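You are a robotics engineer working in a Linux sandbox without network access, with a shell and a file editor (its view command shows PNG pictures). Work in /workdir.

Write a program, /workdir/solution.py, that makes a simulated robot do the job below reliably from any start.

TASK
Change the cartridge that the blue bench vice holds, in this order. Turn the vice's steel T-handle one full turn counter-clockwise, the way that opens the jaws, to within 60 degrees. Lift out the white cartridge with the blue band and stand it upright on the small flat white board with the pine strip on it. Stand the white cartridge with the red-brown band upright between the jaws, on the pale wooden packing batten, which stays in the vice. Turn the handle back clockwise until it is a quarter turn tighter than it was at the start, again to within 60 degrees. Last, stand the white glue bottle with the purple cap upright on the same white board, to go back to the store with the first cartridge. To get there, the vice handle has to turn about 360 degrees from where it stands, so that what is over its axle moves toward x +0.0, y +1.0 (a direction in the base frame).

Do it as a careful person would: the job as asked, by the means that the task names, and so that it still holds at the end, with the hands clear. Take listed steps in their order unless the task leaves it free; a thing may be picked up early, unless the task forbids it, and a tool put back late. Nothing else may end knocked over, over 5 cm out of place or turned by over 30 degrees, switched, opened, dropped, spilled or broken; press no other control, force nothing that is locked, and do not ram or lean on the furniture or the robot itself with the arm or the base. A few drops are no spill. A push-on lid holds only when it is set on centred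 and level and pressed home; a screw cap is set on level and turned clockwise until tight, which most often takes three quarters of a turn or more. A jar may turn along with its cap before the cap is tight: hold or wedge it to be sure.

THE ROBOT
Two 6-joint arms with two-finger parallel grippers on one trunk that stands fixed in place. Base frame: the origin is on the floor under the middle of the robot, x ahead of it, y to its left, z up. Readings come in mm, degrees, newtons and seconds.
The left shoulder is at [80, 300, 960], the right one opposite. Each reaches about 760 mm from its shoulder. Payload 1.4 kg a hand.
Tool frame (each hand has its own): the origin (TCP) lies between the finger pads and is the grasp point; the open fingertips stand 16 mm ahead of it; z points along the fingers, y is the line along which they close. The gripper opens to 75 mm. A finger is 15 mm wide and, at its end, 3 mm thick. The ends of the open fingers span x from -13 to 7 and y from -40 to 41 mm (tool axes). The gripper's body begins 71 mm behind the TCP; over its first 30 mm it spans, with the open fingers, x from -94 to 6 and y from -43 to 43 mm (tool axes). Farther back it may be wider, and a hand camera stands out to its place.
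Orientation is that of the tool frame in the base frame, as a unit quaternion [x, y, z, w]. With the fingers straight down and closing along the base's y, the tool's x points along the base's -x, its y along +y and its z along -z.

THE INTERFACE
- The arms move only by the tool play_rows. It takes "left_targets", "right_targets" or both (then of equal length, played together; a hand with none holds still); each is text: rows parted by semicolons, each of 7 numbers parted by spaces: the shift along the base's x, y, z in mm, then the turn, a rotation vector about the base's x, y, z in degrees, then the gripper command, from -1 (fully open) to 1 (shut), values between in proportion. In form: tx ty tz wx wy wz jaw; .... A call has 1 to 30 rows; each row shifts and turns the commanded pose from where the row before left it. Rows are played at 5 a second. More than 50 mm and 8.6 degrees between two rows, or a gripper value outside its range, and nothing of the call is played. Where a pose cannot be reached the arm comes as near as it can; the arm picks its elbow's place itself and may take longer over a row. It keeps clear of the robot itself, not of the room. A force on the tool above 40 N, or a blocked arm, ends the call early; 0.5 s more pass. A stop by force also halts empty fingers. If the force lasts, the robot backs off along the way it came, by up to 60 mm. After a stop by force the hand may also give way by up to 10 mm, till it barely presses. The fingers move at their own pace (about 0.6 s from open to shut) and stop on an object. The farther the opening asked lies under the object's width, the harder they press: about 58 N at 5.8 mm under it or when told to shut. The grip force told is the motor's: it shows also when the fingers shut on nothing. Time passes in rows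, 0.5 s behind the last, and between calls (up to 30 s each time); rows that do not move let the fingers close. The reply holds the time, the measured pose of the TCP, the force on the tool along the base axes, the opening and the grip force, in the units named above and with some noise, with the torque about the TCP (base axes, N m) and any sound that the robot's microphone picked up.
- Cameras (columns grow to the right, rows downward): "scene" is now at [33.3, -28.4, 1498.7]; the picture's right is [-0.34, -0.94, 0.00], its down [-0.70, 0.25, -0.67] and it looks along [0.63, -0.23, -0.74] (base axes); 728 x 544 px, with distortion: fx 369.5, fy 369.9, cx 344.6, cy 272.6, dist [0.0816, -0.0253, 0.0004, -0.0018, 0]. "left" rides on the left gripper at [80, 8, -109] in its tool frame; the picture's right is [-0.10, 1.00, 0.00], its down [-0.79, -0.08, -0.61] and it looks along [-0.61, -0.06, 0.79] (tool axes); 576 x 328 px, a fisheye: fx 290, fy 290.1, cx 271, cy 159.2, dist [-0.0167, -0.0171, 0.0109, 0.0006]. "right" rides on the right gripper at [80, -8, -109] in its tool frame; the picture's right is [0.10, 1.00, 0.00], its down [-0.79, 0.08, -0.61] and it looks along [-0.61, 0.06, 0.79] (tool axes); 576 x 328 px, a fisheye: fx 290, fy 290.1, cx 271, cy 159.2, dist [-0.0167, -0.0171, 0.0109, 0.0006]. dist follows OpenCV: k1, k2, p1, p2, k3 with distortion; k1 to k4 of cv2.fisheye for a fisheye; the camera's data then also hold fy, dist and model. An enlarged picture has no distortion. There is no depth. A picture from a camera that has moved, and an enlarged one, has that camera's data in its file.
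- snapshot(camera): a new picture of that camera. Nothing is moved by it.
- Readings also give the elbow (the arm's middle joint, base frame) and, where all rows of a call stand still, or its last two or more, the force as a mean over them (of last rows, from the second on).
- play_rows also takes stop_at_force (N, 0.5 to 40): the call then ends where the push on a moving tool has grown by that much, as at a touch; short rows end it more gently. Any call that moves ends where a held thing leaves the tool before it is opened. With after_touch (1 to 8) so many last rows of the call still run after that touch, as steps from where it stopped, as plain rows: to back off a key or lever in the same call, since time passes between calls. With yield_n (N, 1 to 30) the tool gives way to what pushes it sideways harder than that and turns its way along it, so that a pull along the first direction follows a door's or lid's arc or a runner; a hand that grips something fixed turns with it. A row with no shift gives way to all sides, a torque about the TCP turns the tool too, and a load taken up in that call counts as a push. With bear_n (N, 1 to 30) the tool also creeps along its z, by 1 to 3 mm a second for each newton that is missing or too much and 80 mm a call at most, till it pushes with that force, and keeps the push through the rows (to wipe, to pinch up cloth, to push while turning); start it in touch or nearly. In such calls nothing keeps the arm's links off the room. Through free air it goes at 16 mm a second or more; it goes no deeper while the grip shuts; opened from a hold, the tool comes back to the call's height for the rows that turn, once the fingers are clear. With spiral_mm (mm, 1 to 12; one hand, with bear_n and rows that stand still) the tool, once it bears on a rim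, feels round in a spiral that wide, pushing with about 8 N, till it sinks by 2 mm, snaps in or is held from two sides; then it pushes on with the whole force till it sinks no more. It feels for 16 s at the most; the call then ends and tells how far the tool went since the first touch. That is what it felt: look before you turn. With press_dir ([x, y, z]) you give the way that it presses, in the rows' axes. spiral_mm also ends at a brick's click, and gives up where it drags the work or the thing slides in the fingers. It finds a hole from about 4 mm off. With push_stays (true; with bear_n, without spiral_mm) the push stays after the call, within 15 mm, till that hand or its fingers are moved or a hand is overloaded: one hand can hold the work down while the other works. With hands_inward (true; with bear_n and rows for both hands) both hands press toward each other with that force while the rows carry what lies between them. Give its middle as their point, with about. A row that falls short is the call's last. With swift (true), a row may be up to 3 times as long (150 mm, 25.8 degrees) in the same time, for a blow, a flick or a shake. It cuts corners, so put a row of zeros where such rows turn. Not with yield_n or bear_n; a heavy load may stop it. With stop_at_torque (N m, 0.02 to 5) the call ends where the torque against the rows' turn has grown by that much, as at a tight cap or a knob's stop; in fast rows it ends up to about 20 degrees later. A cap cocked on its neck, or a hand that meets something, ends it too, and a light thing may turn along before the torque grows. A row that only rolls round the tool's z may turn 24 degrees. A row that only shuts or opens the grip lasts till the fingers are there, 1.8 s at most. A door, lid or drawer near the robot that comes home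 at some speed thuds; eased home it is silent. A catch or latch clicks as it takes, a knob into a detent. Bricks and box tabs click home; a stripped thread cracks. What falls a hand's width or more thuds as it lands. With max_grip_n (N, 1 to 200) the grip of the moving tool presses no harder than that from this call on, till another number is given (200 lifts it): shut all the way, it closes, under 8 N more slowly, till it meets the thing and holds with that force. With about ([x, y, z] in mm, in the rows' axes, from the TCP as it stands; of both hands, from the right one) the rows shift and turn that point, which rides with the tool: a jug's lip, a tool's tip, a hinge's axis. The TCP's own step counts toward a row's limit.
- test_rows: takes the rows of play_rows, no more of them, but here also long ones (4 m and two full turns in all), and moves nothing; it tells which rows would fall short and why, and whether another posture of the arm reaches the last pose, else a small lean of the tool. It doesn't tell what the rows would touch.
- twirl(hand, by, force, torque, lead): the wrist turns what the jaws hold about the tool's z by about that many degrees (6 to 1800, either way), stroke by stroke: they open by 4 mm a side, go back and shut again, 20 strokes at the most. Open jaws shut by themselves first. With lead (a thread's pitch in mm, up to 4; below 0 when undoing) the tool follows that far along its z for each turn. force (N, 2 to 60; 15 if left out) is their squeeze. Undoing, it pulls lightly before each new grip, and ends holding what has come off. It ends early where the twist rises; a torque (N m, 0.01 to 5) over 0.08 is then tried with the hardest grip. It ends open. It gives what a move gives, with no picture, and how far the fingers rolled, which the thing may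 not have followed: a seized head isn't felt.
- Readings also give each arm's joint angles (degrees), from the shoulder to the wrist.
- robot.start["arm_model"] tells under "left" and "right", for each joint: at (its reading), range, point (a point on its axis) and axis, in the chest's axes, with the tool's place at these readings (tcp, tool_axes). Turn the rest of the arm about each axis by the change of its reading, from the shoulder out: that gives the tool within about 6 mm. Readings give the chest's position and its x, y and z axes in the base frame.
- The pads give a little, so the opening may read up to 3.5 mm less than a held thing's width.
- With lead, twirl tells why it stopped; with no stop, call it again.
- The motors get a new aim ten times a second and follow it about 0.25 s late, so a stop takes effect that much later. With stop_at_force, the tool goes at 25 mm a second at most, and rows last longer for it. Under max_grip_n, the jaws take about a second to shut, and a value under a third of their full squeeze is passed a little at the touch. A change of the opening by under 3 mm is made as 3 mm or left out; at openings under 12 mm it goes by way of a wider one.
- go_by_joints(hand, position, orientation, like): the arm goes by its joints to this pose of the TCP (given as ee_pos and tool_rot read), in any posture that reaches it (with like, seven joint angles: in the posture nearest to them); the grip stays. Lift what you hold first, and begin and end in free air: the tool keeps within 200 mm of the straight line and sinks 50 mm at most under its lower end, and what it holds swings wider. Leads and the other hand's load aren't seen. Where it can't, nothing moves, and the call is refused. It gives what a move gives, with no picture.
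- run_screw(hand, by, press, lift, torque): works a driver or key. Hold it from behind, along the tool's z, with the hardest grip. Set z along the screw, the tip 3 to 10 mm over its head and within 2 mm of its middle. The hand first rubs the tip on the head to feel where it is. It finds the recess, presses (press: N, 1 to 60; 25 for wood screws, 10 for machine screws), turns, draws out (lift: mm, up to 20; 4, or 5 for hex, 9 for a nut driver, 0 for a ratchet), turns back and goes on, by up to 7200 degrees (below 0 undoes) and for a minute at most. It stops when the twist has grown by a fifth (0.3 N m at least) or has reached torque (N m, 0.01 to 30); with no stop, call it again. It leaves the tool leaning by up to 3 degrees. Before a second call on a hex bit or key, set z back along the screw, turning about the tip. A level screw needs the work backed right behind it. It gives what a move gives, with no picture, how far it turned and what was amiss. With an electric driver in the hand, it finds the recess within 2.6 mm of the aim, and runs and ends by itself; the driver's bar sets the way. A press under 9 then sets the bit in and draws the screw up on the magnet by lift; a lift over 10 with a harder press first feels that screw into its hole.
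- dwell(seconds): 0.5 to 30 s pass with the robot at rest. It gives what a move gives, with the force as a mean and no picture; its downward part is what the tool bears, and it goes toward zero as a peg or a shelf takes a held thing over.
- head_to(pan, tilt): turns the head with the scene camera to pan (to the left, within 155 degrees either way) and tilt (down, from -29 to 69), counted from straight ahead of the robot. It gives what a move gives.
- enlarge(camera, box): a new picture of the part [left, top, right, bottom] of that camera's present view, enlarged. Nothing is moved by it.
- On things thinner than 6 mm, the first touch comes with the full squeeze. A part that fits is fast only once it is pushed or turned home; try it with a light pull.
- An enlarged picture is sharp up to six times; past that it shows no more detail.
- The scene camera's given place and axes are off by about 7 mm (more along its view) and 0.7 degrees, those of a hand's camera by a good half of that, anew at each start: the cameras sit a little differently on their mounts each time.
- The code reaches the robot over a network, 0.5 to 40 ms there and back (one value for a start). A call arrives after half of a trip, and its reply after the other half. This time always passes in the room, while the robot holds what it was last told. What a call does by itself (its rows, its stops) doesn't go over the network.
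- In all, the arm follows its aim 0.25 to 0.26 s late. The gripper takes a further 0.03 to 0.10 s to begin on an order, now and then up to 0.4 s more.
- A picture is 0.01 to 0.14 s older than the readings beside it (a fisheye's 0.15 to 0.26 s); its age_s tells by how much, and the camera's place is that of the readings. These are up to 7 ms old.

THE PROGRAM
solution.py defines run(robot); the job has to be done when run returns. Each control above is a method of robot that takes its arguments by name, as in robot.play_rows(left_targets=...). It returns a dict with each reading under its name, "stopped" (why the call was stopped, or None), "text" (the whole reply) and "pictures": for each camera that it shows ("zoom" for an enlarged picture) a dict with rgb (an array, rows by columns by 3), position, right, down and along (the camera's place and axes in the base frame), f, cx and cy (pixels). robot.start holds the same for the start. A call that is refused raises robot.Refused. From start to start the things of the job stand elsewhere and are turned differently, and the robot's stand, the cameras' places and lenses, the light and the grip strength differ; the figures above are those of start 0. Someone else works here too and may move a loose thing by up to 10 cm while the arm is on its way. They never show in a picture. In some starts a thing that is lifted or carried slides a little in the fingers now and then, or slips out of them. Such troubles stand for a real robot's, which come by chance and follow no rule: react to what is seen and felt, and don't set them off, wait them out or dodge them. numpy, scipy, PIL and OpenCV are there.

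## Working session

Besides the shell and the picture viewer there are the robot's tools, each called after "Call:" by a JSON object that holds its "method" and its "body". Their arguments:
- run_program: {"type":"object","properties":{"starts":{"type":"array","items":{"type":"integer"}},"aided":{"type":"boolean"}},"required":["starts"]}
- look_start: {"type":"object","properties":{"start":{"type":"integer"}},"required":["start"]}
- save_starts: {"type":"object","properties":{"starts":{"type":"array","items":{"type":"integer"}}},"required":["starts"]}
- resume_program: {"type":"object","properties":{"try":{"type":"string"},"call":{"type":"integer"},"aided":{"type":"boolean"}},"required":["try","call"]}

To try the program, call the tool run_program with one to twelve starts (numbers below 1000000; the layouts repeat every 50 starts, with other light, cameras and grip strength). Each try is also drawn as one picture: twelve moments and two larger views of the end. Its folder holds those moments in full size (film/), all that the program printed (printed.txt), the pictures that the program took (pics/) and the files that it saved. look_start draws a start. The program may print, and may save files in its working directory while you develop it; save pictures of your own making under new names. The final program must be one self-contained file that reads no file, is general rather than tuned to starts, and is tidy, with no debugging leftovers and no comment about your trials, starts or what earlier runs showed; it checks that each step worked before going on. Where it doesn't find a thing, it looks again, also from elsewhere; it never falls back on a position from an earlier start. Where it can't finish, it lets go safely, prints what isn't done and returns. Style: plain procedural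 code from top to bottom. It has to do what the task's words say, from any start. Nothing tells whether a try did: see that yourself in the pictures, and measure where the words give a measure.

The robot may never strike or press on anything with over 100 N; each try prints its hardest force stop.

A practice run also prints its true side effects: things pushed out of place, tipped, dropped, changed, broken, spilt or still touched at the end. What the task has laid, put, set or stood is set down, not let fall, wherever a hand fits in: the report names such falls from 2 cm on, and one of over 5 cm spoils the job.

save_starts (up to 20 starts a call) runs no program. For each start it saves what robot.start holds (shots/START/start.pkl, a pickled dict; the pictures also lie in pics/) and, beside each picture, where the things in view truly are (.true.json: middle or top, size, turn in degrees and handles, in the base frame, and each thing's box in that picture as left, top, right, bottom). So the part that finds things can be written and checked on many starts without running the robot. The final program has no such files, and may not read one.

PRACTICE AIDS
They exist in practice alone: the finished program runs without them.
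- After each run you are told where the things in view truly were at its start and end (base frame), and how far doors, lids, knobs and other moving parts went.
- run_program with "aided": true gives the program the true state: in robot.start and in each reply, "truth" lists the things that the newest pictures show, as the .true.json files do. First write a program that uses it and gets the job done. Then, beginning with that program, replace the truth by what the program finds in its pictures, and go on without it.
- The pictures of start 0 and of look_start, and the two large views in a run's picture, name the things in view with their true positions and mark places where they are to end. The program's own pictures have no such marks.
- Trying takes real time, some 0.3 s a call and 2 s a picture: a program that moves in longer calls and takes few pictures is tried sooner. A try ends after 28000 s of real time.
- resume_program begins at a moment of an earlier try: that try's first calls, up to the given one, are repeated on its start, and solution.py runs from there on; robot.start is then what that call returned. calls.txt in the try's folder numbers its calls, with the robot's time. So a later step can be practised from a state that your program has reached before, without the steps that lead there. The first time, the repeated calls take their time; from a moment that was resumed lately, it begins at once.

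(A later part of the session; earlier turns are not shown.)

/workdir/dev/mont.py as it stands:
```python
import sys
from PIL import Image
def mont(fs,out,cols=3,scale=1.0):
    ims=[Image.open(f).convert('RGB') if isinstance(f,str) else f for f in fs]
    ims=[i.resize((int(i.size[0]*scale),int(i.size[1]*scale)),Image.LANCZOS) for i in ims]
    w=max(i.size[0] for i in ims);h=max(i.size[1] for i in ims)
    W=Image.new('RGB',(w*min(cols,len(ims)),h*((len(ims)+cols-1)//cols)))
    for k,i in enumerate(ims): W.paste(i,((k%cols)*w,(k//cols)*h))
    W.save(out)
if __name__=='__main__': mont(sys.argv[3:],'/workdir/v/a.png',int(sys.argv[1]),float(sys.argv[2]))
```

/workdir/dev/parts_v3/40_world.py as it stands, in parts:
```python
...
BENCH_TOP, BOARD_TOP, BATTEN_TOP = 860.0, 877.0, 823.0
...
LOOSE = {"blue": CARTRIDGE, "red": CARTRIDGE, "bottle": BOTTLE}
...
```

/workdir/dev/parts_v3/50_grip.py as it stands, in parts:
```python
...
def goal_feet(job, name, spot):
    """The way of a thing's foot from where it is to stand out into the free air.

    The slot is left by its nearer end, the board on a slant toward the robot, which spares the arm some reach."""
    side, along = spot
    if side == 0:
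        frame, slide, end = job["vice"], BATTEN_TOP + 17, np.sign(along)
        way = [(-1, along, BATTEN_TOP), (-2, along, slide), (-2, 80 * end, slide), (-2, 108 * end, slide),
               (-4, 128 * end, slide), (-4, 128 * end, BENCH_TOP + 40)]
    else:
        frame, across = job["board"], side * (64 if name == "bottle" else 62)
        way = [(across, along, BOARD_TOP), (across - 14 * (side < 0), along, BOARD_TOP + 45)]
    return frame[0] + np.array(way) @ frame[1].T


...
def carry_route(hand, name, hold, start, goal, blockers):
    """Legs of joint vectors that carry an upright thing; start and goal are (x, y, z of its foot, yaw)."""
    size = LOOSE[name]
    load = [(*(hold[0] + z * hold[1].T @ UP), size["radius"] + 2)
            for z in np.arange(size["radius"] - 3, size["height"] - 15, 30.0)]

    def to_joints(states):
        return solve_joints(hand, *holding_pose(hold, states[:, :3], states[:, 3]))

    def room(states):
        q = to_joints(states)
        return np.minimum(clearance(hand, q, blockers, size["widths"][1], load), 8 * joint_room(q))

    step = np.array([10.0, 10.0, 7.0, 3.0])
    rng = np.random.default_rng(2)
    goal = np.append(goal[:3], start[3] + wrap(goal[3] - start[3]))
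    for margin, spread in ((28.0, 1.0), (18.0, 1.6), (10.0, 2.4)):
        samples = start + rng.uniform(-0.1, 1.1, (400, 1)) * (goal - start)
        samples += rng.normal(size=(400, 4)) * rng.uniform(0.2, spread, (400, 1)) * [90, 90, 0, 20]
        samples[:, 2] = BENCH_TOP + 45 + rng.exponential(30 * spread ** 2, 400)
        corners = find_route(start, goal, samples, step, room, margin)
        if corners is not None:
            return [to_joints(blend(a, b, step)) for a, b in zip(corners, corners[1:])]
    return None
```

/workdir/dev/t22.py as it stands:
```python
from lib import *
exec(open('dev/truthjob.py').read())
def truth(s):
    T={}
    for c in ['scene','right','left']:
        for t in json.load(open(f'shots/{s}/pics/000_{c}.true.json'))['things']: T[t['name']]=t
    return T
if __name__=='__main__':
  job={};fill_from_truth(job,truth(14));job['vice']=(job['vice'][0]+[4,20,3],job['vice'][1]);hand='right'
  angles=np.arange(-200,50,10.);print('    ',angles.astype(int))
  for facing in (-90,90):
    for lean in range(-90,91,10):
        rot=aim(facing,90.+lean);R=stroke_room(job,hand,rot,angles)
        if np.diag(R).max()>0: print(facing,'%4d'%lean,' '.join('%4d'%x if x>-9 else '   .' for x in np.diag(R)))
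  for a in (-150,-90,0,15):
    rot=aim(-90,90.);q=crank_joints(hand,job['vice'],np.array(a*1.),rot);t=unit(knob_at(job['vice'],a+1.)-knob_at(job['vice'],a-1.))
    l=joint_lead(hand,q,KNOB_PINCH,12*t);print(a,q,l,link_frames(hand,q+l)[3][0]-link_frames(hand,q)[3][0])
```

View /workdir/v/a.png

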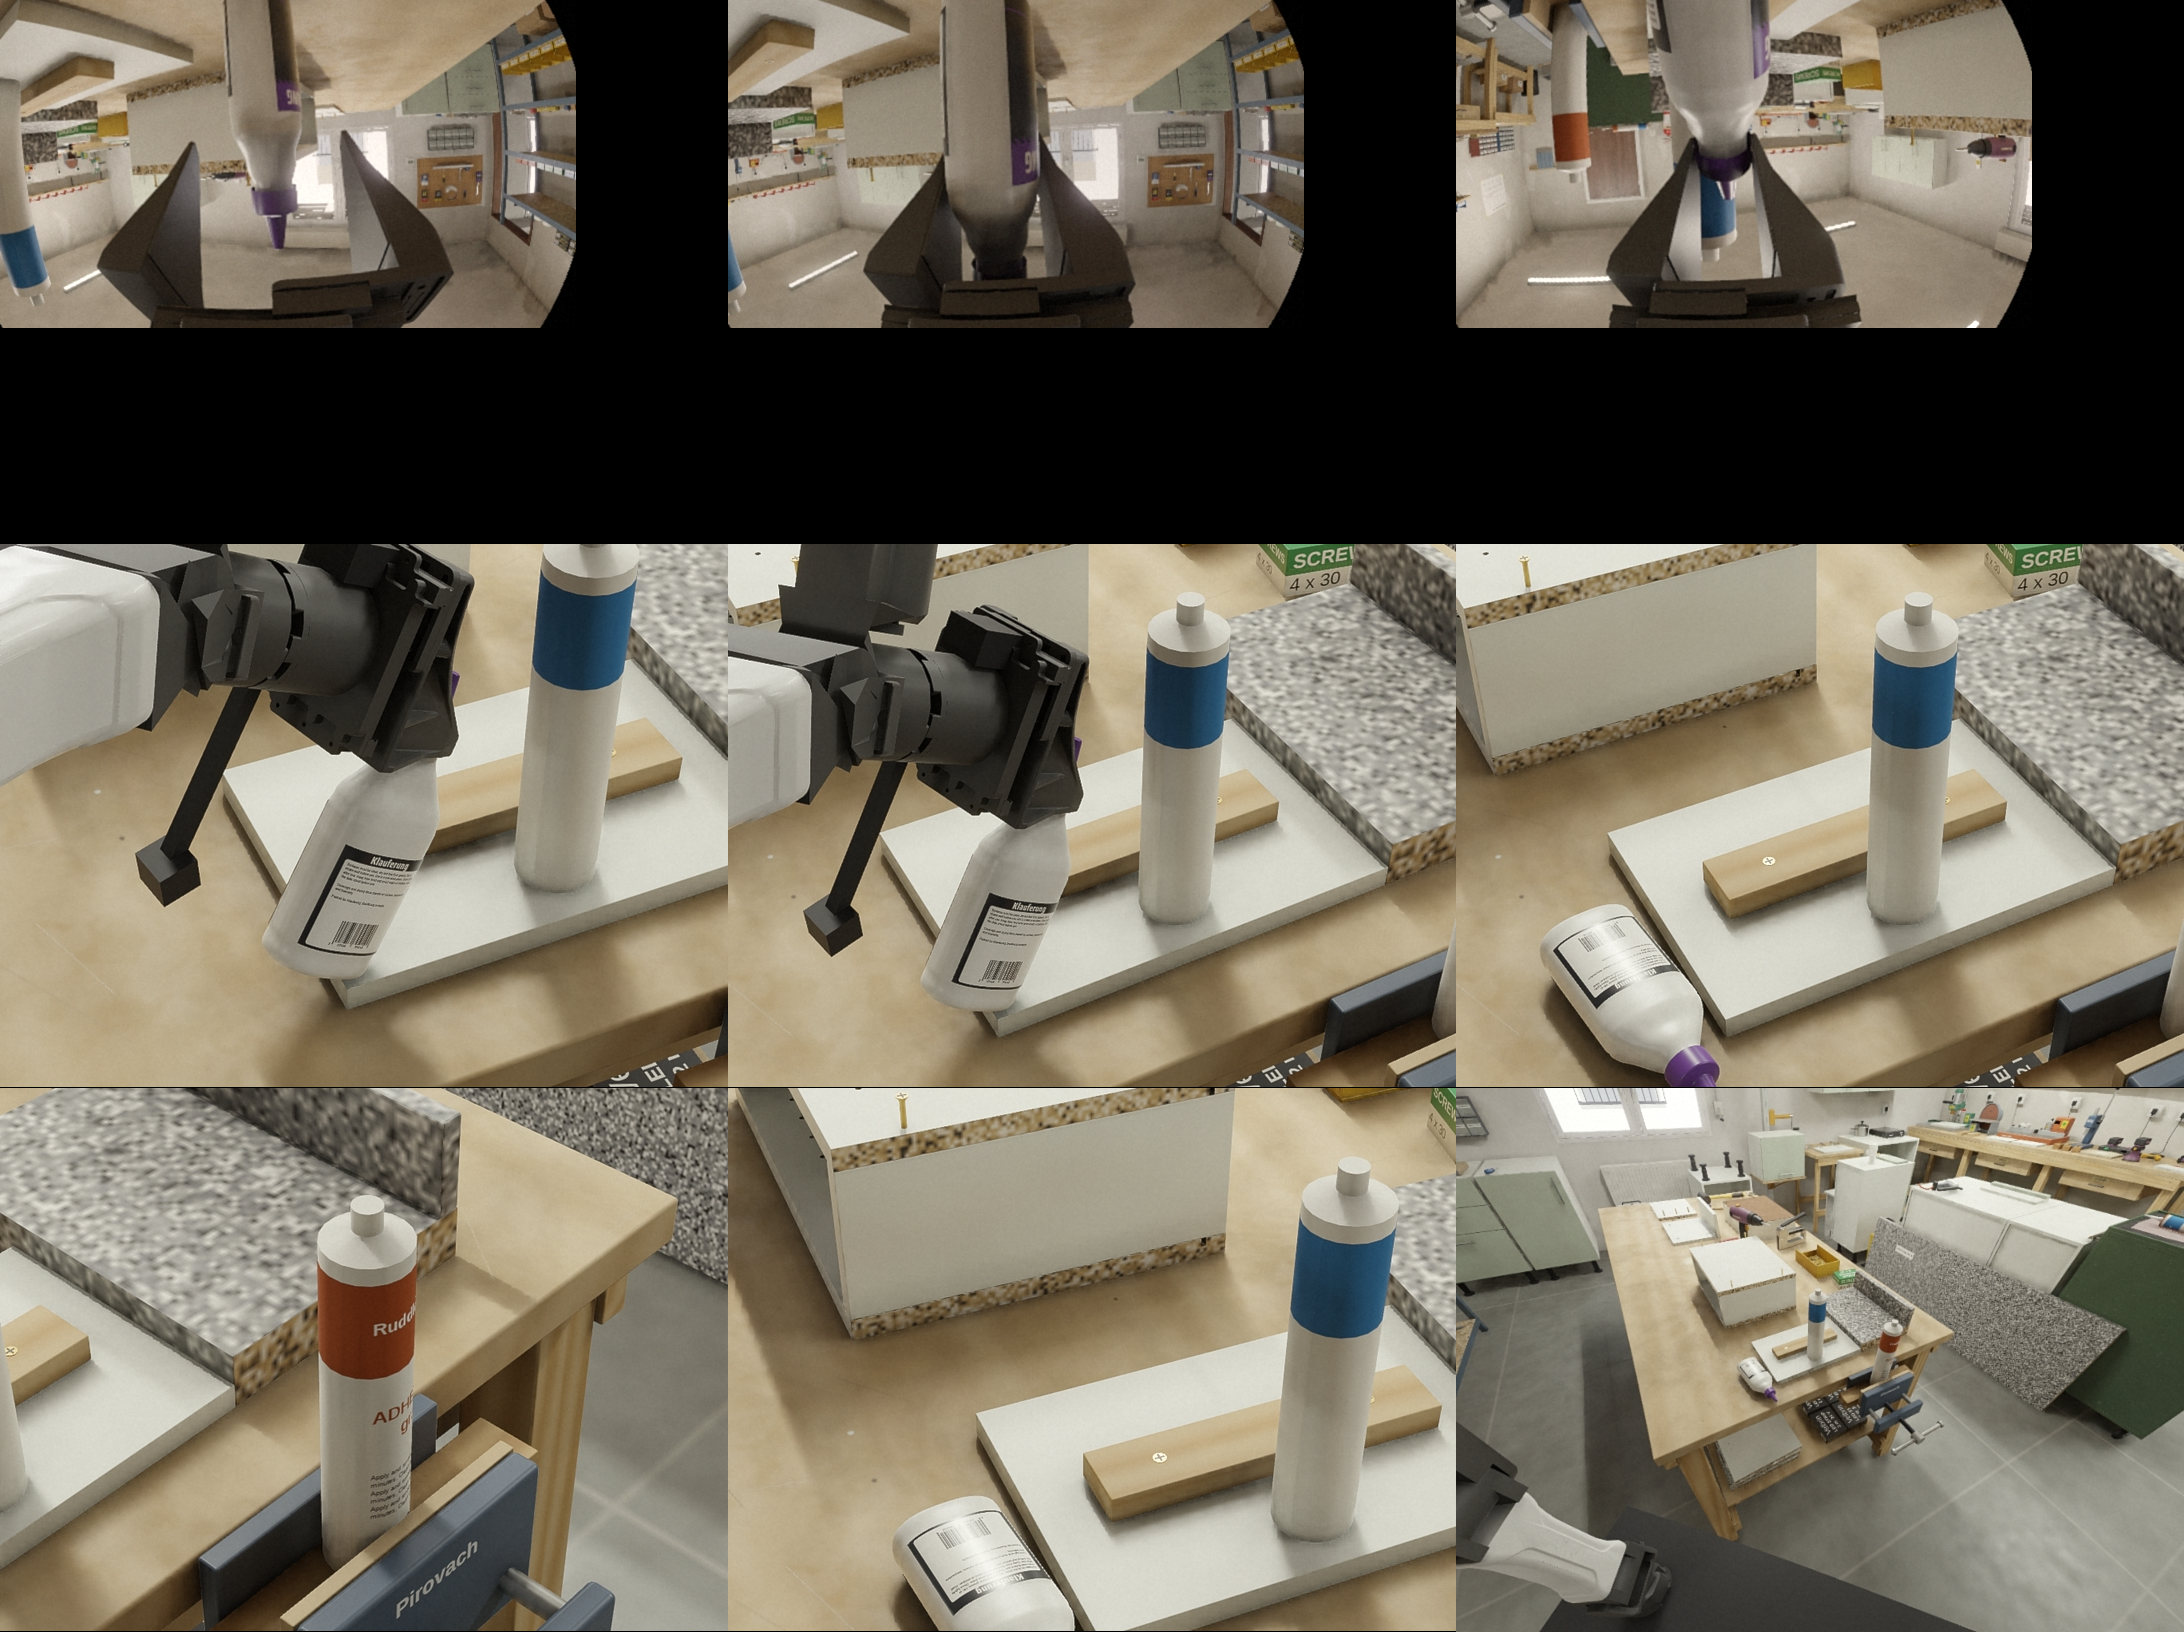

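```bash
cd /workdir; grep -h "" /dev/null; for r in runs/*_start*; do if [ -f $r/notes.txt ]; then awk -v r=$r '$2=="sag" && ($4>6 || $5<36) {print r, $0}' $r/notes.txt; fi; done; echo; cat parts/40_world.py | sed -n 1,60p; cat parts/30_move.py
```

```text
runs/016_start17 243 sag 34 -5.00
runs/016_start18 270 sag 183 0.00
runs/016_start19 287 sag 1 -7.00
runs/016_start2 299 sag 113 1.00
runs/016_start20 267 sag 0 0
runs/016_start21 351 sag 113 0.00
runs/016_start22 299 sag 19 -4.00
runs/016_start23 295 sag 88 -7.00
runs/016_start26 243 sag 138 -7.00
runs/024_start0 257 sag 42 -11.00
runs/024_start1 248 sag 68 3.00
runs/024_start13 250 sag 52 3.50
runs/024_start14 279 sag 0 0
runs/024_start24 270 sag 41 -10.00
runs/024_start25 259 sag 36 -12.00
runs/024_start27 240 sag 52 -7.00
runs/024_start28 244 sag 130 4.50
runs/024_start29 246 sag 24 -7.00
runs/024_start65 302 sag 44 -10.00
runs/024_start69 264 sag 13 -8.00
runs/024_start73 291 sag 52 -9.00
runs/026_start53 283 sag 141 2.00
runs/026_start56 309 sag 83 -3.00
runs/026_start67 269 sag 47 -11.00
runs/027_start102 298 sag 115 5.00
runs/027_start106 236 sag 29 40.00
runs/027_start116 261 sag 5 -10.00
runs/027_start117 260 sag 34 -4.00
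runs/027_start118 235 sag 177 -3.00
runs/027_start119 265 sag 15 -8.00
runs/027_start121 329 sag 146 -3.00
runs/027_start67 261 sag 6 -3.50
runs/030_start38 240 sag 38 -11.00
runs/030_start83 242 sag 0 0
runs/030_start88 248 sag 65 -6.00
runs/032_start122 306 sag 0 0
runs/032_start127 266 sag 55 6.00
runs/032_start133 313 sag 10 -5.50
runs/032_start138 310 sag 14 -3.00
runs/032_start188 255 sag 8 -7.00
runs/032_start238 240 sag 22 -7.00
runs/032_start80 268 sag 57 -3.00
runs/032_start81 317 sag 61 -5.00
runs/032_start87 314 sag 202 -5.00
runs/032_start89 288 sag 130 -6.00
runs/034_start41 627 sag 40 -9.00
runs/034_start46 270 sag 58 -4.00
runs/049_start18 259 sag 195 3.00
runs/049_start46 252 sag 104 3.00
runs/049_start65 310 sag 0 0
runs/049_start73 364 sag 32 4.00
runs/051_start40 313 sag 25 6.00
runs/052_start140 343 sag 20 7.50
runs/052_start141 372 sag 44 -4.00
runs/052_start146 239 sag 85 -10.00
runs/052_start190 281 sag 35 9.00
runs/052_start191 392 sag 7 -14.00
runs/052_start191 411 sag 0 0
runs/052_start40 303 sag 0 0
runs/052_start41 414 sag 7 -3.00
runs/052_start46 264 sag 152 4.00
runs/053_start142 266 sag 164 -10.00 27.10
runs/053_start142 269 sag 160 -9.50 27.10
runs/053_start142 272 sag 158 -9.00 27.10
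runs/053_start145 342 sag 4 9.50 40.00
runs/053_start145 345 sag 19 10.00 40.00
runs/053_start148 307 sag 16 10.50 39.90
runs/053_start148 310 sag 6 13.00 39.90
runs/053_start149 314 sag 2 7.50 40.60
runs/054_start151 274 sag 118 37.00 38.00
runs/054_start151 303 sag 102 8.50 40.50
runs/054_start151 306 sag 96 8.50 40.50
runs/054_start153 270 sag 15 10.00 39.10
runs/054_start158 247 sag 415 10.00 59.80
runs/054_start158 250 sag 360 10.00 59.80
runs/055_start163 336 sag 145 0.00 27.70



# ---------------------------------------------------------------- the things of the job
# The vice's frame lies on the floor under the middle of the slot: x along the screw toward the bench, y along the jaws.
# The board's frame lies on the floor under its middle: x across the strip, away from the vice, y along the strip.

BENCH_TOP, BOARD_TOP, BATTEN_TOP = 860.0, 877.0, 823.0
HUB = np.array([-186.0, 0.0, 777.0])
KNOB_RADIUS, SCREW_LEAD = 82.0, 4.0
# For each loose thing: its height and radius, how high it is gripped, its least and greatest width there, where that
# lies in the tool frame, the least opening at which it still hangs firmly after a slide, how high it is lifted,
# the pitches at which the hand can take it, its weight (N) and how high that acts.
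CARTRIDGE = dict(height=235.0, radius=24.0, grip=172.0, widths=(45.0, 48.0), pinch=np.array([-6.0, 0.0, -12.0]),
                 least=39.0, lift=35.0, pitches=(0.0, 8.0, 16.0, 24.0, 32.0, 40.0), weight=4.0, middle=110.0)
BOTTLE = dict(height=175.0, radius=33.0, grip=82.0, widths=(41.0, 68.0), pinch=np.array([-6.0, 0.0, 5.0]),
              least=19.0, lift=50.0, pitches=(16.0, 22.0, 27.0, 32.0), weight=3.3, middle=60.0)
LOOSE = {"blue": CARTRIDGE, "red": CARTRIDGE, "bottle": BOTTLE}
TITLE = {"blue": "blue-band cartridge", "red": "red-band cartridge", "bottle": "glue bottle"}
HEAD = np.array([30.0, 0.0, 1495.0])
# All round the robot's stand, up to the top of the tallest thing: an arm keeps out of it unless it knows what is there.
WORK_SPACE = [("box", np.array([x, y, 560.0]), np.eye(3), np.array([1000.0, 1000.0, 560.0]))
              for x, y in ((1250.0, 0.0), (0.0, 1490.0), (0.0, -1490.0))]


def block(frame, low, high):
    low, high = np.array(low, float), np.array(high, float)
    return ("box", frame[0] + frame[1] @ ((low + high) / 2), frame[1], (high - low) / 2)


def lies_within(frame, point, half_sizes):
    return bool(np.all(np.abs((point - frame[0]) @ frame[1])[:2] < half_sizes))


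def level_under(job, point):
    if lies_within(job["vice"], point, (30, 130)):
        return BATTEN_TOP
    return BOARD_TOP if lies_within(job["board"], point, (100, 150)) else BENCH_TOP


def knob_at(frame, angle):
    """A knob of the T-handle; the angle counts from the top, the way that opens the jaws."""
    return frame[0] + (HUB + turn(0, -np.asarray(angle, float)) @ (KNOB_RADIUS * UP)) @ frame[1].T


def thing_rods(name, foot):
    radius, height = LOOSE[name]["radius"], LOOSE[name]["height"]
    if name == "bottle":
        return [("rod", foot + 15 * UP, foot + 95 * UP, radius), ("rod", foot, foot + (height - 8) * UP, 13.0)]
    return [("rod", foot + 12 * UP, foot + (height - 26) * UP, radius)]


def obstacles(job, hand, without=(), offset=np.zeros(3)):
    """All that a hand has to keep off; the offset is how far things seem shifted by its readings."""
    vice, board = [(origin + offset, rot) for origin, rot in (job["vice"], job["board"])]
    found = [block((offset, np.eye(3)), *STAND),
             block(vice, (38, -380, 0), (2000, 700, BENCH_TOP)),
             block(vice, (-118, -90, 750), (-54, 90, 806)),
             block(vice, (-58, -90, 760), (38, 90, BENCH_TOP)),
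             block(vice, (-27, -130, 760), (38, 130, BATTEN_TOP)),
             block(board, (-100, -150, 0), (100, 150, BOARD_TOP)),


# ---------------------------------------------------------------- moving
# The job is a dict: the robot, its last readings, each hand's jaw command and what is known of the things.

BRISK, CALM, SLOW = (42.0, 7.5), (24.0, 4.5), (9.0, 2.0)  # mm and degrees a row


def act(job, control, **arguments):
    reply = getattr(job["robot"], control)(**arguments)
    if "time_s" in reply:
        job["reading"] = reply
    return reply


def joints(job, hand):
    j, side = job["reading"][hand + "_joint angles"], SIDE[hand]
    return np.array([-side * j[0], j[1], j[3], j[4], side * (j[5] - 90), -side * j[6]])


def pose(job, hand):
    reading = job["reading"]
    return np.array(reading[hand + "_ee_pos"]), Rotation.from_quat(reading[hand + "_tool_rot"]).as_matrix()


def opening(job, hand):
    return job["reading"][hand + "_gripper_width"]


def holds(job, hand, name):
    least, greatest = LOOSE[name]["widths"]
    return least - 6 < opening(job, hand) < greatest + 4


def play(job, hand, rows):
    """Plays rows of shift and turn with the hand's jaw command; tells why it was stopped, or None."""
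    jaw = 1 - 2 * job["jaw"][hand] / FULL_OPENING
    for first in range(0, len(rows), 30):
        text = "; ".join(" ".join(f"{x:.3f}" for x in (*row, jaw)) for row in rows[first:first + 30])
        stopped = act(job, "play_rows", **{hand + "_targets": text})["stopped"]
        if stopped:
            return stopped
    return None


def play_by_joints(job, hand, rows):
    """Plays rows from the pose last sent, as short moves by the joints; tells why it was stopped, or None."""
    tcp, rot = job["sent"]
    for number, row in enumerate(rows):
        tcp, rot = tcp + row[:3], spin(row[3:]) @ rot
        if (len(rows) - number) % 2 == 0:
            continue
        if joint_room(solve_joints(hand, tcp, rot)) < 1:
            return "out of reach"
        try:
            stopped = act(job, "go_by_joints", hand=hand, position=tcp.tolist(), like=job["reading"][hand + "_joint angles"],
                          orientation=Rotation.from_matrix(rot).as_quat().tolist())["stopped"]
        except job["robot"].Refused:
            return "refused"
        job["sent"] = tcp, rot
        if stopped:
            return stopped
    return None


def set_jaws(job, hand, width):
    job["jaw"][hand] = width
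    play(job, hand, np.zeros((3, 6)))
    return opening(job, hand)


def rows_along(tcps, rots, speed):
    """Rows that follow a finely sampled leg of tool poses, easing in and out."""
    steps = np.hstack([np.diff(tcps, axis=0), spin_between(rots[:-1], rots[1:])])
    cost = np.maximum(np.linalg.norm(steps[:, :3], axis=1) / speed[0], np.linalg.norm(steps[:, 3:], axis=1) / speed[1])
    covered = np.concatenate([[0], np.cumsum(cost + 1e-9)])
    count = int(np.ceil(covered[-1] + 1.3))
    share = np.minimum(np.minimum(np.arange(1, count + 1), np.arange(count, 0, -1)) * 0.4 + 0.15, 1.0)
    at = np.interp(np.concatenate([[0], np.cumsum(share)]) / share.sum() * covered[-1], covered, np.arange(len(covered)))
    index = np.minimum(at.astype(int), len(steps) - 1)
    part = (at - index)[:, None] * steps[index]
    tcps, rots = tcps[index] + part[:, :3], spin(part[:, 3:]) @ rots[index]
    return np.hstack([np.diff(tcps, axis=0), spin_between(rots[:-1], rots[1:])])


def led_pose(hand, q, point, force):
    return link_frames(hand, q + joint_lead(hand, q, point, force))[3]


def follow(job, hand, legs, speed, force=None):
    """Plays legs of joint vectors, leading the joints by what the hand's force bends them.

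    A new force takes over from the old one along the first leg. A carrying move ends with a nudge up and back,
    which takes up the joints' friction. Rows count an arm as blocked that merely sags far under a load, and take
    its lead away; such an arm goes on by its joints till it lets go. Tells why the move was stopped, or None."""
    if np.isnan(np.vstack(legs)).any():
        return "out of reach"
    point, old = job["push"][hand]
    new = old if force is None else force
    job["push"][hand] = (point, new)
    rows = []
    for leg in legs:
        rows.append(rows_along(*led_pose(hand, leg, point, np.linspace(old, new, len(leg))), speed))
        old = new
    if job["load"] and force is None:
        rows.append(np.outer([10.0, -10.0], np.append(UP, np.zeros(3))))
    stopped = (play_by_joints if job["sent"] else play)(job, hand, np.vstack(rows + [np.zeros((1, 6))]))
    if job["load"] and opening(job, hand) < LOOSE[job["load"]]["least"]:
        raise Slipped
    if job["load"] and stopped and (job["sent"] or "blocked" in stopped):
        job["sent"] = led_pose(hand, joints(job, hand), point, new)
    return stopped


def straight(hand, start, goal):
    """Joint vectors on the straight way between two tool poses."""
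    swing = spin_between(start[1], goal[1])
    count = int(max(np.linalg.norm(goal[0] - start[0]) / 8, np.linalg.norm(swing) / 2)) + 3
    share = np.linspace(0, 1, count)[:, None]
    return solve_joints(hand, start[0] + share * (goal[0] - start[0]), spin(share * swing) @ start[1])


def move_to(job, hand, tcp, rot, speed=CALM, force=None):
    return follow(job, hand, [straight(hand, pose(job, hand), (tcp, rot))], speed, force)


def settle_at(job, hand, tcp, rot, within=2.0):
    """Takes out what the soft joints fall short by, but doesn't keep pushing down or sideways against something."""
    added = np.zeros(3)
    for _ in range(4):
        now, now_rot = pose(job, hand)
        there = np.linalg.norm(tcp - now) < within and np.linalg.norm(spin_between(now_rot, rot)) < 1.2
        if there or np.linalg.norm(np.minimum(added, [np.inf, np.inf, 0])) > 30:
            break
        added += 0.8 * (tcp - now)
        move_to(job, hand, now + 0.8 * (tcp - now), spin(0.7 * spin_between(now_rot, rot)) @ now_rot)


def travel(job, hand, goal, obstacles):
    """Takes the empty hand round the obstacles to a joint vector."""
    for _ in range(3):
        width = max(opening(job, hand), job["jaw"][hand])
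        legs = joint_route(hand, joints(job, hand), goal, obstacles, width) if joint_room(goal) > -5 else None
        if legs is None:
            raise Trouble(f"no clear way for the {hand} arm")
        follow(job, hand, legs, BRISK)
        if np.abs(joints(job, hand) - goal).max() < 8:
            return
    raise Trouble(f"the {hand} arm doesn't get where it should")


def rise_clear(job, hand):
    """Lifts a hand above all things on the bench, staying over the spot that it covers now."""
    middle = np.array([-44.0, 0.0, -85.0])
    tcp, rot = pose(job, hand)
    centre, yaw, pitch, leg = tcp + rot @ middle, heading(-rot[:, 0]), 0.0, [joints(job, hand)]
    for height in np.arange(centre[2] + 6, 1235, 6):
        while pitch < 90:
            tipped = spin(-pitch * turn(2, yaw)[:, 1]) @ rot
            q = solve_joints(hand, np.array([*centre[:2], height]) - tipped @ middle, tipped)
            if joint_room(q) > 4:
                leg.append(q)
                break
            pitch += 0.5
    job["jaw"][hand] = 0.0
    follow(job, hand, [np.array(leg)], CALM)
```

```bash
cd /workdir; ls dev; for r in runs/05[2345]_start*; do awk -v r=$r '$2=="slide" {s=$0; gsub(/[\[\]]/," ",s); split(s,a," "); if (a[6]<-7 || a[4]>9 || a[4]<-9) print r, $0}' $r/notes.txt; done
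```

```text
P4.pkl
base.py
brief.sh
build.sh
calls.py
cam.py
cam_part.py
dbg.py
e1.py
e2.py
e3.py
e4.py
e5.py
e6.py
e7.py
e8.py
final.sh
final_v1.py
final_v2.py
gaps.py
handfit0.pkl
handfit1.pkl
hf.py
k0.py
kin.py
lag.pkl
lag.py
lib.py
mk_rock.py
mont.py
mounts.pkl
parts_v2
parts_v3
runs.py
runs2.py
s1.py
s2.py
s3.py
s4.py
s5.py
s6.py
shape.py
sight.pkl
sl.py
sum.sh
t1.py
t10.py
t11.py
t12.py
t2.py
t20.py
t21.py
t22.py
t23.py
t24.py
t25.py
t26.py
t27.py
t3.py
t30.py
t31.py
t32.py
t4.py
t5.py
t6.py
t7.py
t8.py
t9.py
tags.py
truthjob.py
u1.py
u2.py
u3.py
u4.py
u5.py
u6.py
u7.py
v1.py
v10.py
v11.py
v12.py
v13.py
v14.py
v15.py
v2.py
v3.py
v4.py
v5.py
v6.py
v7.py
v8.py
v9.py
w1.py
w2.py
w3.py
w4.py
x19.py
xfake.py
xjam.tpl
xsearch.py
runs/053_start143 144 slide red [-17.   -3.6 -40.5  -3.8   4.1] 0.57
runs/053_start143 154 slide red [-14.   -2.8 -43.   -4.1   3.3] 0.66
runs/053_start143 160 slide red [-9.2  0.1 13.3 -2.1 -1.6] 0.50
runs/053_start143 164 slide red [ -9.4  -2.1 -41.8  -3.4   1.3] 0.52
runs/054_start151 148 slide red [ -9.5  -1.6 -38.9  -2.7   3.4] 0.64
runs/055_start161 98 slide blue [-11.5   0.5 -45.6   0.1   4.7] 0.71
runs/055_start163 175 slide red [-11.7   0.9  -4.4   0.1   2.5] 0.52
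runs/055_start163 178 slide red [-10.7   0.8  -8.3   0.6   3.4] 0.49
```

```bash
cd /workdir; for r in runs/0[1-5]*_start*; do [ -f $r/notes.txt ] && awk -v r=$r '$2=="slide" {s=$0; gsub(/[\[\]]/," ",s); split(s,a," "); if (a[6]<-9 || a[4]>12 || a[4]<-12) print r, $0}' $r/notes.txt; done; grep -l "slipped" runs/*/printed.txt; head -40 dev/t31.py; echo ------; head -50 dev/t32.py; echo -----; head -60 dev/truthjob.py; ls -lt dev | head -20
```

```text
runs/053_start143 144 slide red [-17.   -3.6 -40.5  -3.8   4.1] 0.57
runs/053_start143 154 slide red [-14.   -2.8 -43.   -4.1   3.3] 0.66
runs/053_start143 164 slide red [ -9.4  -2.1 -41.8  -3.4   1.3] 0.52
runs/054_start151 148 slide red [ -9.5  -1.6 -38.9  -2.7   3.4] 0.64
runs/055_start161 98 slide blue [-11.5   0.5 -45.6   0.1   4.7] 0.71
runs/014_start11/printed.txt
runs/014_start12/printed.txt
runs/016_start22/printed.txt
runs/026_start56/printed.txt
runs/027_start117/printed.txt
runs/032_start138/printed.txt
runs/032_start87/printed.txt
runs/033_start46/printed.txt
runs/049_start73/printed.txt
runs/053_start106/printed.txt
runs/054_start151/printed.txt
runs/055_start161/printed.txt
runs/055_start171/printed.txt
from lib import *
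for d in sorted(glob.glob('runs/0[2-9]*_start*')):
    if not os.path.exists(d+'/log.pkl'): continue
    L=pickle.load(open(d+'/log.pkl','rb'))
    seq=[];last=None
    for i,e in enumerate(L):
        if len(e)<5 or 'time_s' not in e[2]: continue
        st=e[4];n=st.get('load')
        if not n: last=None;continue
        h=[h for h in SIDE if e[2][h+'_grasp_force']>20]
        if not h: continue
        h=h[0];w=e[2][h+'_gripper_width']
        if last is None:
            j=i-1
            while 'time_s' not in L[j][2]: j-=1
            last=L[j][2][h+'_gripper_width'];i0=i
        if abs(w-last)>1.5: seq.append(f"{n}@+{i-i0}({i+1}) {last}->{w}{' LEFT' if 'left the' in (e[2].get('stopped') or '') else ''}")
        last=w
    if seq: print(d[5:],'; '.join(seq),'|',open(d+'/printed.txt').read().replace('\n',' ')[:90])
------
from sl import *
import lib
for d in sorted(glob.glob('runs/05[23]_start*'))[int(sys.argv[1])::2]:
    out=''
    for i,h,n,job,pic,pitch,p,q in slides(d):
        p2,q2=best_fit(pic,builder(job,h,n,pitch),[(-10,0,-42,0,0)],(6, 1.5, 7, 1.5, 2), own_hand(job, h), HAND_BLURS)
        out+=' | %.0f %.2f / %.0f %.2f'%(p[2],q,p2[2],q2)
    print(d[5:],out,flush=True)
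-----
NAMES={'blue':'silicone cartridge','red':'adhesive cartridge','bottle':'glue bottle'}
def fill_from_truth(job,T):
    u=np.array(T['vice handle']['axis']);B=turn(2,heading(u));O=np.array(T['vice handle']['pivot'])+153*B[:,0];O[2]=0
    job['vice']=(O,B);job['board']=(np.array([*T['cleated board']['centre'][:2],0.]),B);job['handle']=0.
    job['foot']={n:np.array([*T[m]['centre'][:2],T[m]['foot_top_z'][0]]) for n,m in NAMES.items()}
    job['bottle yaw']=T['glue bottle']['yaw']
total 9324
-rw-r--r-- 1 agent agent    1104 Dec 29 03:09 brief.sh
-rw-r--r-- 1 agent agent     365 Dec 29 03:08 t32.py
-rw-r--r-- 1 agent agent    1379 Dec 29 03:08 sl.py
-rw-r--r-- 1 agent agent     851 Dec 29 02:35 t31.py
-rw-r--r-- 1 agent agent    1354 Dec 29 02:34 hf.py
-rw-r--r-- 1 agent agent    1115 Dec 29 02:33 t30.py
drwxr-xr-x 2 agent agent    4096 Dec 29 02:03 parts_v3
-rw-r--r-- 1 agent agent    1670 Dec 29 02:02 t27.py
-rw-r--r-- 1 agent agent     895 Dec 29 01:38 calls.py
-rw-r--r-- 1 agent agent     353 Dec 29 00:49 t26.py
-rw-r--r-- 1 agent agent     937 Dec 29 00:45 t7.py
-rw-r--r-- 1 agent agent    1507 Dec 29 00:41 t6.py
drwxr-xr-x 2 agent agent    4096 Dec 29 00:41 parts_v2
-rw-r--r-- 1 agent agent    1273 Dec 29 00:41 t25.py
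-rw-r--r-- 1 agent agent 5354652 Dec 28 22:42 lag.pkl
-rw-r--r-- 1 agent agent    2281 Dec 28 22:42 lag.py
-rw-r--r-- 1 agent agent   79962 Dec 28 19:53 final_v2.py
-rw-r--r-- 1 agent agent    1227 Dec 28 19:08 xsearch.py
-rw-r--r-- 1 agent agent     441 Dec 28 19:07 t9.py
```

```bash
cd /workdir; PYTHONPATH=dev timeout 500 python3 dev/t31.py 2>&1 | cut -c1-220; cat dev/t6.py; echo ----; cat dev/t7.py; cat dev/lib.py | head -40
```

```text
Traceback (most recent call last):
  File "/workdir/dev/t31.py", line 1, in <module>
    from lib import *
  File "/workdir/dev/lib.py", line 5, in <module>
    for f in sorted(glob.glob('/workdir/parts/[1-8]*.py')): exec(compile(open(f).read(),f,'exec'))
                                                            ~~~~^^^^^^^^^^^^^^^^^^^^^^^^^^^^^^^^^^
  File "/workdir/parts/10_kin.py", line 7, in <module>
    import cv2
ModuleNotFoundError: No module named 'cv2'
from t22 import *
import time
def note(*a): pass
def plan(job):
    out='';worst=99
    for name in ('blue','blue','red','bottle'):
        if in_place(job,name): continue
        o=best_option(job,name)[1]
        if o is None: return out+' | FAIL '+name,-99
        h=o['hand'];feet=goal_feet(job,name,o['spot'])
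        pl=plan_carry(job,h,name,planned_hold(name,o['pitch']),np.r_[lift_feet(name,job['foot'][name])[-1],o['yaw']],[feet])
        if pl is None: return out+' | NOROUTE '+name,-99
        out+=f" | {name} {o['merit']:3.0f} {h[0]} p{o['pitch']:2.0f} y{o['yaw']:4.0f},{pl[1]:4.0f} s{o['spot']} n{len(pl[3])}"
        job['foot'][name]=feet[0];worst=min(worst,o['merit'])
    return out,worst
def job_of(s,shift=(0,0,0)):
    job={'offset':{h:np.zeros(3) for h in SIDE}};fill_from_truth(job,truth(s));shift=np.array(shift,float);job['middle']=turn(2,pickle.load(open(f'/workdir/shots/{s}/start.pkl','rb'))['head pan, tilt'][0])@[550,0,900.];job['parked']={h:parking_pose(h,work_spots(job),False) for h in SIDE}
    for k in ('vice','board'): job[k]=(job[k][0]+shift,job[k][1])
    job['foot']={n:f+shift for n,f in job['foot'].items()}
    return job
if __name__=='__main__':
  for s in eval(sys.argv[1]):
    for shift in eval(sys.argv[2]):
        job=job_of(s,(*shift,0));t0=time.time();v,b=job['vice'],job['board']
        head=f"{s:2d} v{v[0][:2].round()} yaw{heading(v[1][:,0]):3.0f} b{((b[0]-v[0])@v[1])[:2].round()}"
        print(head,plan(job)[0],'%.1f'%(time.time()-t0),flush=True)
----
from t6 import *
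def reserve(q):
    b=np.radians(q[...,2]-13.76);f=np.linalg.norm(FOREARM)
    return UPPER_ARM+f-np.sqrt(UPPER_ARM**2+f*f+2*UPPER_ARM*f*np.cos(b))
for s in eval(sys.argv[1]):
    job=job_of(s);out=''
    for name in ('blue','blue','red','bottle'):
        if in_place(job,name): continue
        o=best_option(job,name)[1];h=o['hand'];feet=goal_feet(job,name,o['spot']);hold=planned_hold(name,o['pitch'])
        pl=plan_carry(job,h,name,hold,np.r_[lift_feet(name,job['foot'][name])[-1],o['yaw']],[feet])
        a=reserve(np.array([solve_joints(h,*holding_pose(hold,f,o['yaw'])) for f in lift_feet(name,job['foot'][name])]))
        b=reserve(np.array([solve_joints(h,*holding_pose(hold,f,pl[1])) for f in feet]))
        out+=f" | {name} {o['merit']:3.0f} {h[0]} p{o['pitch']:2.0f} {o['spot']} take {a[0]:3.0f},{a[1]:3.0f} put {b[0]:3.0f},{b.min():3.0f}"
        job['foot'][name]=feet[0]
    print(s,out,flush=True)
import sys,json,pickle,glob,os
from PIL import Image
sys.path.insert(0,'/workdir/dev')
from mont import mont
for f in sorted(glob.glob('/workdir/parts/[1-8]*.py')): exec(compile(open(f).read(),f,'exec'))
np.set_printoptions(precision=1,suppress=True,linewidth=180)
def load(f):
    p=json.load(open(f.replace('.png','.json')))
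    for k in ('position','right','down','along','dist'):
        if k in p: p[k]=np.array(p[k])
    p['axes']=np.array([p['right'],p['down'],p['along']]).T
    if p.get('dist') is None or not len(p['dist']): p['dist']=np.zeros(5)
    p['rgb']=np.array(Image.open(f).convert('RGB'));return p
def up(rgb,s): return cv2.resize(rgb,None,fx=s,fy=s,interpolation=cv2.INTER_CUBIC)
def jac(hand,q):
    T,R=link_frames(hand,q)[3];J=np.zeros((6,6))
    for i in range(6):
        d=np.zeros(6);d[i]=0.01;T2,R2=link_frames(hand,q+d)[3]
        J[:3,i]=(T2-T)/np.radians(.01)/1000;J[3:,i]=spin_between(R,R2)/.01
    return J

def overlay(pic,model,scenery=(),s=2,n=500):
    im=up(pic['rgb'],s);w,nr,ex=outline(pic,model,list(scenery),n)
    px=(project(pic,w@np.vstack([m[0] for m in model]))+.5)*s-.5
    for p,e in zip(px,ex): cv2.circle(im,tuple(np.round(p*8).astype(int)),7,(255,255,0) if e.any() else (0,255,255),-1,cv2.LINE_AA,3)
    return im
def text(im,t):
    cv2.putText(im,t,(4,18),0,.55,(0,0,0),3);cv2.putText(im,t,(4,18),0,.55,(255,255,255),1);return Image.fromarray(im)
def note(*a): print(*a)
```

```bash
cd /workdir; timeout 550 python3 dev/t31.py 2>&1 | cut -c1-220
```

```text
027_start106 bottle@+0(232) 41.0->36.8 | 
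027_start121 bottle@+11(336) 48.5->46.8 | 
032_start133 bottle@+1(311) 49.0->40.6 | 
032_start138 blue@+0(121) 45.1->0.0 LEFT | The blue-band cartridge has slipped out of the fingers. 
052_start191 bottle@+0(384) 36.8->26.6 LEFT | Stopped, as the glue bottle isn't seen standing anywhere. Not done: standing the glue bott
055_start163 bottle@+2(330) 39.4->27.7 | Stopped, as the glue bottle isn't seen standing anywhere. Not done: standing the glue bott
055_start171 blue@+0(148) 45.1->0.0 LEFT | The blue-band cartridge has slipped in the fingers. 
```

```bash
cd /workdir; cp -r parts dev/parts_v4; (timeout 570 python3 dev/t6.py "range(0,50,2)" "[(0,0)]" > /tmp/a0.txt 2>&1 &) ; timeout 570 python3 dev/t6.py "range(1,50,2)" "[(0,0)]" > /tmp/a1.txt 2>&1; sleep 5; cat /tmp/a0.txt /tmp/a1.txt | sort -n > /tmp/before.txt; wc -l /tmp/before.txt; sed 's/.*yaw/yaw/' /tmp/before.txt | head -5; sed -n 60,109p parts/40_world.py
```

```text
46 /tmp/before.txt
yaw  0 b[209. 157.]  | blue  51 r p24 y -19,  -6 s(-1, -55) n1 | red  23 r p32 y  25, -20 s(0, 12) n2 | bottle  41 r p32 y  78,  11 s(-1, 105) n1 21.7
yaw  0 b[209. 134.]  | blue  51 r p24 y -22,  -9 s(-1, -55) n1 | red  45 r p24 y -12, -23 s(0, 12) n2 | bottle  39 r p32 y  76,   9 s(-1, 105) n1 30.7
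yaw 45 b[210. 162.]  | blue  26 r p16 y  19,  22 s(0, 62) n1 | blue  46 l p 0 y -24, -19 s(-1, -55) n1 | red  47 r p 8 y  61,  18 s(0, 12) n1 | bottle  38 l p32 y  58, -30 s(-1, 55) n1 18.2
yaw 45 b[209. 117.]  | blue  47 l p 8 y -32,   6 s(-1, 0) n1 | red  46 l p 8 y  23, -32 s(0, 12) n1 | bottle  45 l p32 y  22, -34 s(-1, 105) n1 8.2
yaw 45 b[209. 116.]  | blue  44 l p16 y -31,  23 s(-1, 0) n1 | red  48 r p16 y  52,  27 s(0, 12) n1 | bottle  41 l p32 y  60, -31 s(-1, 105) n1 10.6
             block(board, (-100, -150, 0), (100, 150, BOARD_TOP)),
             block(board, (-22, -110, 0), (22, 110, BOARD_TOP + 18)),
             block(board, (-100, -360, 0), (300, -150, 970)),
             block(board, (120, -500, 0), (1500, 500, 1060))]
    if "handle" not in without:
        found.append(("rod", knob_at(vice, job["handle"]), knob_at(vice, job["handle"] + 180), 14.0))
        found.append(("rod", vice[0] + vice[1] @ HUB, vice[0] + HUB[2] * UP, 14.0))
    for name, foot in job["foot"].items():
        if name not in without:
            found += thing_rods(name, foot + offset)
    centres = arm_balls(OTHER[hand], job["parked"][OTHER[hand]], FULL_OPENING)[0]
    return found + [("rod", centres[0, a], centres[0, b], 55.0) for a, b in ((0, 2), (3, 7), (7, 12))]


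def work_spots(job):
    """Points that the head camera should see: the vice and the bench by it or, till that is found, a wide fan."""
    if "vice" in job:
        (origin, rot), places = job["vice"], [(x, y, 0) for x in (60, 150, 240) for y in range(0, 501, 50)]
        feet = origin + np.array(places + [(0, y, 0) for y in (-60, 0, 60)]) @ rot.T
        handle = knob_at(job["vice"], np.arange(0, 360, 45))
    else:
        feet = np.array([turn(2, pan) @ job["middle"] * [reach, reach, 0]
                         for pan in range(-30, 31, 5) for reach in (1, 1.3)])
        handle = np.zeros((0, 3))
    return np.vstack([feet + BENCH_TOP * UP, feet + 1040 * UP, handle])


def parking_pose(hand, spots, aside):
    """The joint vector in which an arm waits high up and hides fewest spots from the head.

    Aside, it is one that rather shows those which that pose still hides."""
    poses = np.array([[SIDE[hand] * yaw, *bends, 0, 0] for yaw in (108, 138, 78, 48, 18)
                      for bends in ((10, 52, 58), (30, 35, 42), (41, 28, 15))], float)
    poses = poses[clearance(hand, poses, WORK_SPACE, FULL_OPENING) > 10]
    hidden = np.array([clearance(hand, poses, [("rod", HEAD, spot, 0.0)], FULL_OPENING) < 0 for spot in spots])
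    weights = 1 + 30 * aside * hidden[:, hidden.sum(0).argmin()]
    return poses[np.argmin(weights @ hidden)]


def clear_view(job, aside=False):
    """Takes both arms out of the head camera's way, high over whatever is on the bench."""
    for hand in SIDE:
        job["parked"][hand] = parking_pose(hand, work_spots(job), aside)
        if np.abs(joints(job, hand) - job["parked"][hand]).max() > 8:
            travel(job, hand, job["parked"][hand], WORK_SPACE)


def park(job, hand):
    travel(job, hand, job["parked"][hand], obstacles(job, hand, offset=job["offset"][hand]))
    job["offset"][hand] = np.zeros(3)
```

```bash
cd /workdir; python3 - <<'E'
import re
def sub(f,a,b):
    s=open(f).read();assert s.count(a)==1,(f,a);open(f,'w').write(s.replace(a,b))
sub('parts/40_world.py','least=19.0, lift=50.0','least=19.0, lift=85.0')
sub('parts/50_grip.py',"way = [(across, along, BOARD_TOP), (across - 14 * (side < 0), along, BOARD_TOP + 45)]",
 "hover = max(BOARD_TOP + 45, BENCH_TOP + LOOSE[name][\"lift\"])\n        way = [(across, along, BOARD_TOP), (across - 14 * (side < 0), along, hover)]")
sub('parts/50_grip.py',"samples[:, 2] = BENCH_TOP + 45 + rng","samples[:, 2] = BENCH_TOP + size[\"lift\"] + 10 + rng")
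E
(nohup python3 dev/t6.py "range(0,50,2)" "[(0,0)]" > /tmp/b0.txt 2>&1 &) ; (nohup python3 dev/t6.py "range(1,50,2)" "[(0,0)]" > /tmp/b1.txt 2>&1 &); sleep 570; wc -l /tmp/b?.txt
```

```text
  25 /tmp/b0.txt
  25 /tmp/b1.txt
  50 total
```

```bash
cd /workdir; cat /tmp/b0.txt /tmp/b1.txt | sort -n > /tmp/after.txt; python3 - <<'E'
def rd(f): return {int(l.split()[0]):l.strip() for l in open(f) if l.strip()}
a,b=rd('/tmp/before.txt'),rd('/tmp/after.txt')
for k in b:
    x=a.get(k,'|?').split('|');y=b[k].split('|')
    same=[p.strip() for p in x[1:-1]]==[p.strip() for p in y[1:-1]]
    print(k,'' if same else 'DIFF',x[-1].rsplit(' ',1)[0][8:],'->',y[-1].rsplit(' ',1)[0][8:])
E
```

```text
0   41 r p32 y  78,  11 s(-1, 105) n1 ->  41 r p32 y  78,  11 s(-1, 105) n1
1   39 r p32 y  76,   9 s(-1, 105) n1 ->  39 r p32 y  76,   9 s(-1, 105) n1
2   38 l p32 y  58, -30 s(-1, 55) n1 ->  38 l p32 y  58, -30 s(-1, 55) n1
3   45 l p32 y  22, -34 s(-1, 105) n1 ->  45 l p32 y  22, -34 s(-1, 105) n1
4   41 l p32 y  60, -31 s(-1, 105) n1 ->  41 l p32 y  60, -31 s(-1, 105) n1
5   37 r p32 y  34, -29 s(-1, 105) n1 ->  30 r p27 y  34, -12 s(-1, 120) n1
6   37 l p32 y -71, -21 s(-1, 105) n1 ->  35 l p32 y -64, -19 s(-1, 120) n1
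7   40 r p32 y -58, -73 s(-1, 105) n1 ->  40 r p32 y -58, -73 s(-1, 105) n1
8   27 r p32 y  15, -64 s(-1, 120) n1 ->  27 r p32 y  15, -64 s(-1, 120) n1
9   43 r p27 y -31,   8 s(-1, 105) n1 ->  43 r p27 y -31,   8 s(-1, 105) n1
10   42 r p32 y  10,   8 s(-1, 105) n1 ->  41 r p27 y   2,   8 s(-1, 105) n1
11   46 l p27 y   4, -30 s(-1, 105) n1 ->  46 l p27 y   4, -30 s(-1, 105) n1
12   42 r p32 y  -7,   6 s(-1, 105) n1 ->  42 r p32 y   1,   6 s(-1, 105) n1
13   45 l p32 y  35, -36 s(-1, 105) n1 ->  45 l p32 y  35, -36 s(-1, 105) n1
14   43 r p27 y -31,   0 s(-1, 105) n1 ->  43 r p27 y -31,   0 s(-1, 105) n1
15   35 l p32 y  39, -27 s(-1, 120) n1 ->  35 l p32 y  39, -27 s(-1, 120) n1
16   35 l p32 y -38, -26 s(-1, 120) n1 ->  35 l p32 y -38, -26 s(-1, 120) n1
17   28 l p27 y -15, -28 s(-1, 120) n1 ->  18 l p22 y  -8, -28 s(-1, 120) n1
18   11 r p27 y  17, -13 s(-1, 120) n1 ->   4 r p22 y  17,  -5 s(-1, 120) n1
19   43 l p32 y -49, -29 s(-1, 105) n1 ->  43 l p32 y -49, -29 s(-1, 105) n1
20   26 r p32 y  16, -58 s(-1, 120) n1 ->  26 r p32 y  16, -58 s(-1, 120) n1
21   35 l p32 y -76, -30 s(-1, 120) n1 ->  35 l p32 y -76, -30 s(-1, 120) n1
22   37 r p27 y -55,  -1 s(-1, 105) n1 ->  37 r p27 y -55,  -1 s(-1, 105) n1
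23   37 l p22 y  16, -12 s(-1, 120) n1 ->  37 l p22 y  16, -12 s(-1, 120) n1
24   43 r p27 y   5,   2 s(-1, 105) n1 ->  43 r p27 y   5,   2 s(-1, 105) n1
25   44 l p32 y -47, -36 s(-1, 55) n1 ->  44 l p32 y -47, -36 s(-1, 55) n1
26   41 r p32 y  71,   4 s(-1, 105) n1 ->  41 r p32 y  71,   4 s(-1, 105) n1
27   43 l p32 y -12, -20 s(-1, 105) n1 ->  39 l p32 y  -5, -20 s(-1, 105) n1
28   42 r p27 y   4,   9 s(-1, 105) n1 ->  42 r p27 y   4,   9 s(-1, 105) n1
29   34 r p32 y -50,  -6 s(-1, 105) n1 ->  34 r p32 y -50,  -6 s(-1, 105) n1
30   45 l p32 y   8, -33 s(-1, 105) n1 ->  45 l p32 y   8, -33 s(-1, 105) n1
31   44 l p32 y  42, -32 s(-1, 105) n1 ->  44 l p32 y  42, -32 s(-1, 105) n1
32   43 r p32 y -32,  -6 s(-1, 105) n1 ->  43 r p32 y -32,  -6 s(-1, 105) n1
33   26 r p32 y -51, -63 s(-1, 120) n1 ->  26 r p32 y -51, -63 s(-1, 120) n1
34   43 r p32 y -17,   1 s(-1, 105) n1 ->  43 r p32 y -17,   1 s(-1, 105) n1
35   39 r p27 y -41, -54 s(-1, 105) n1 ->  39 r p27 y -41, -54 s(-1, 105) n1
36   43 r p27 y  51,   1 s(-1, 105) n1 ->  43 r p27 y  51,   1 s(-1, 105) n1
37   42 r p32 y -23,   1 s(-1, 105) n1 ->  42 r p32 y -23,   1 s(-1, 105) n1
38   43 l p32 y  96,  15 s(-1, 105) n1 ->  43 l p32 y  96,  15 s(-1, 105) n1
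39   45 l p32 y  -9, -29 s(-1, 105) n1 ->  45 l p32 y  -9, -29 s(-1, 105) n1
40   44 l p32 y  29, -35 s(-1, 105) n1 ->  44 l p32 y  29, -35 s(-1, 105) n1
41   43 l p32 y  49, -29 s(-1, 105) n1 ->  43 l p32 y  49, -29 s(-1, 105) n1
42 DIFF  ->  42 r p32 y -23,   2 s(-1, 105) n1
43   43 r p27 y -34,   5 s(-1, 105) n1 ->  43 r p27 y -34,   5 s(-1, 105) n1
44 DIFF  ->  29 l p32 y  57, -32 s(-1, 120) n1
45   43 l p32 y -38, -35 s(-1, 55) n1 ->  43 l p32 y -38, -35 s(-1, 55) n1
46 DIFF  ->  40 l p22 y -49, -27 s(-1, 105) n1
47   32 r p32 y -59, -61 s(-1, 120) n1 ->  31 r p32 y -51, -61 s(-1, 120) n1
48 DIFF  ->  44 l p32 y -28, -29 s(-1, 105) n1
49   30 r p32 y  37,  -6 s(-1, 105) n1 ->  30 r p32 y  37,  -6 s(-1, 105) n1
```

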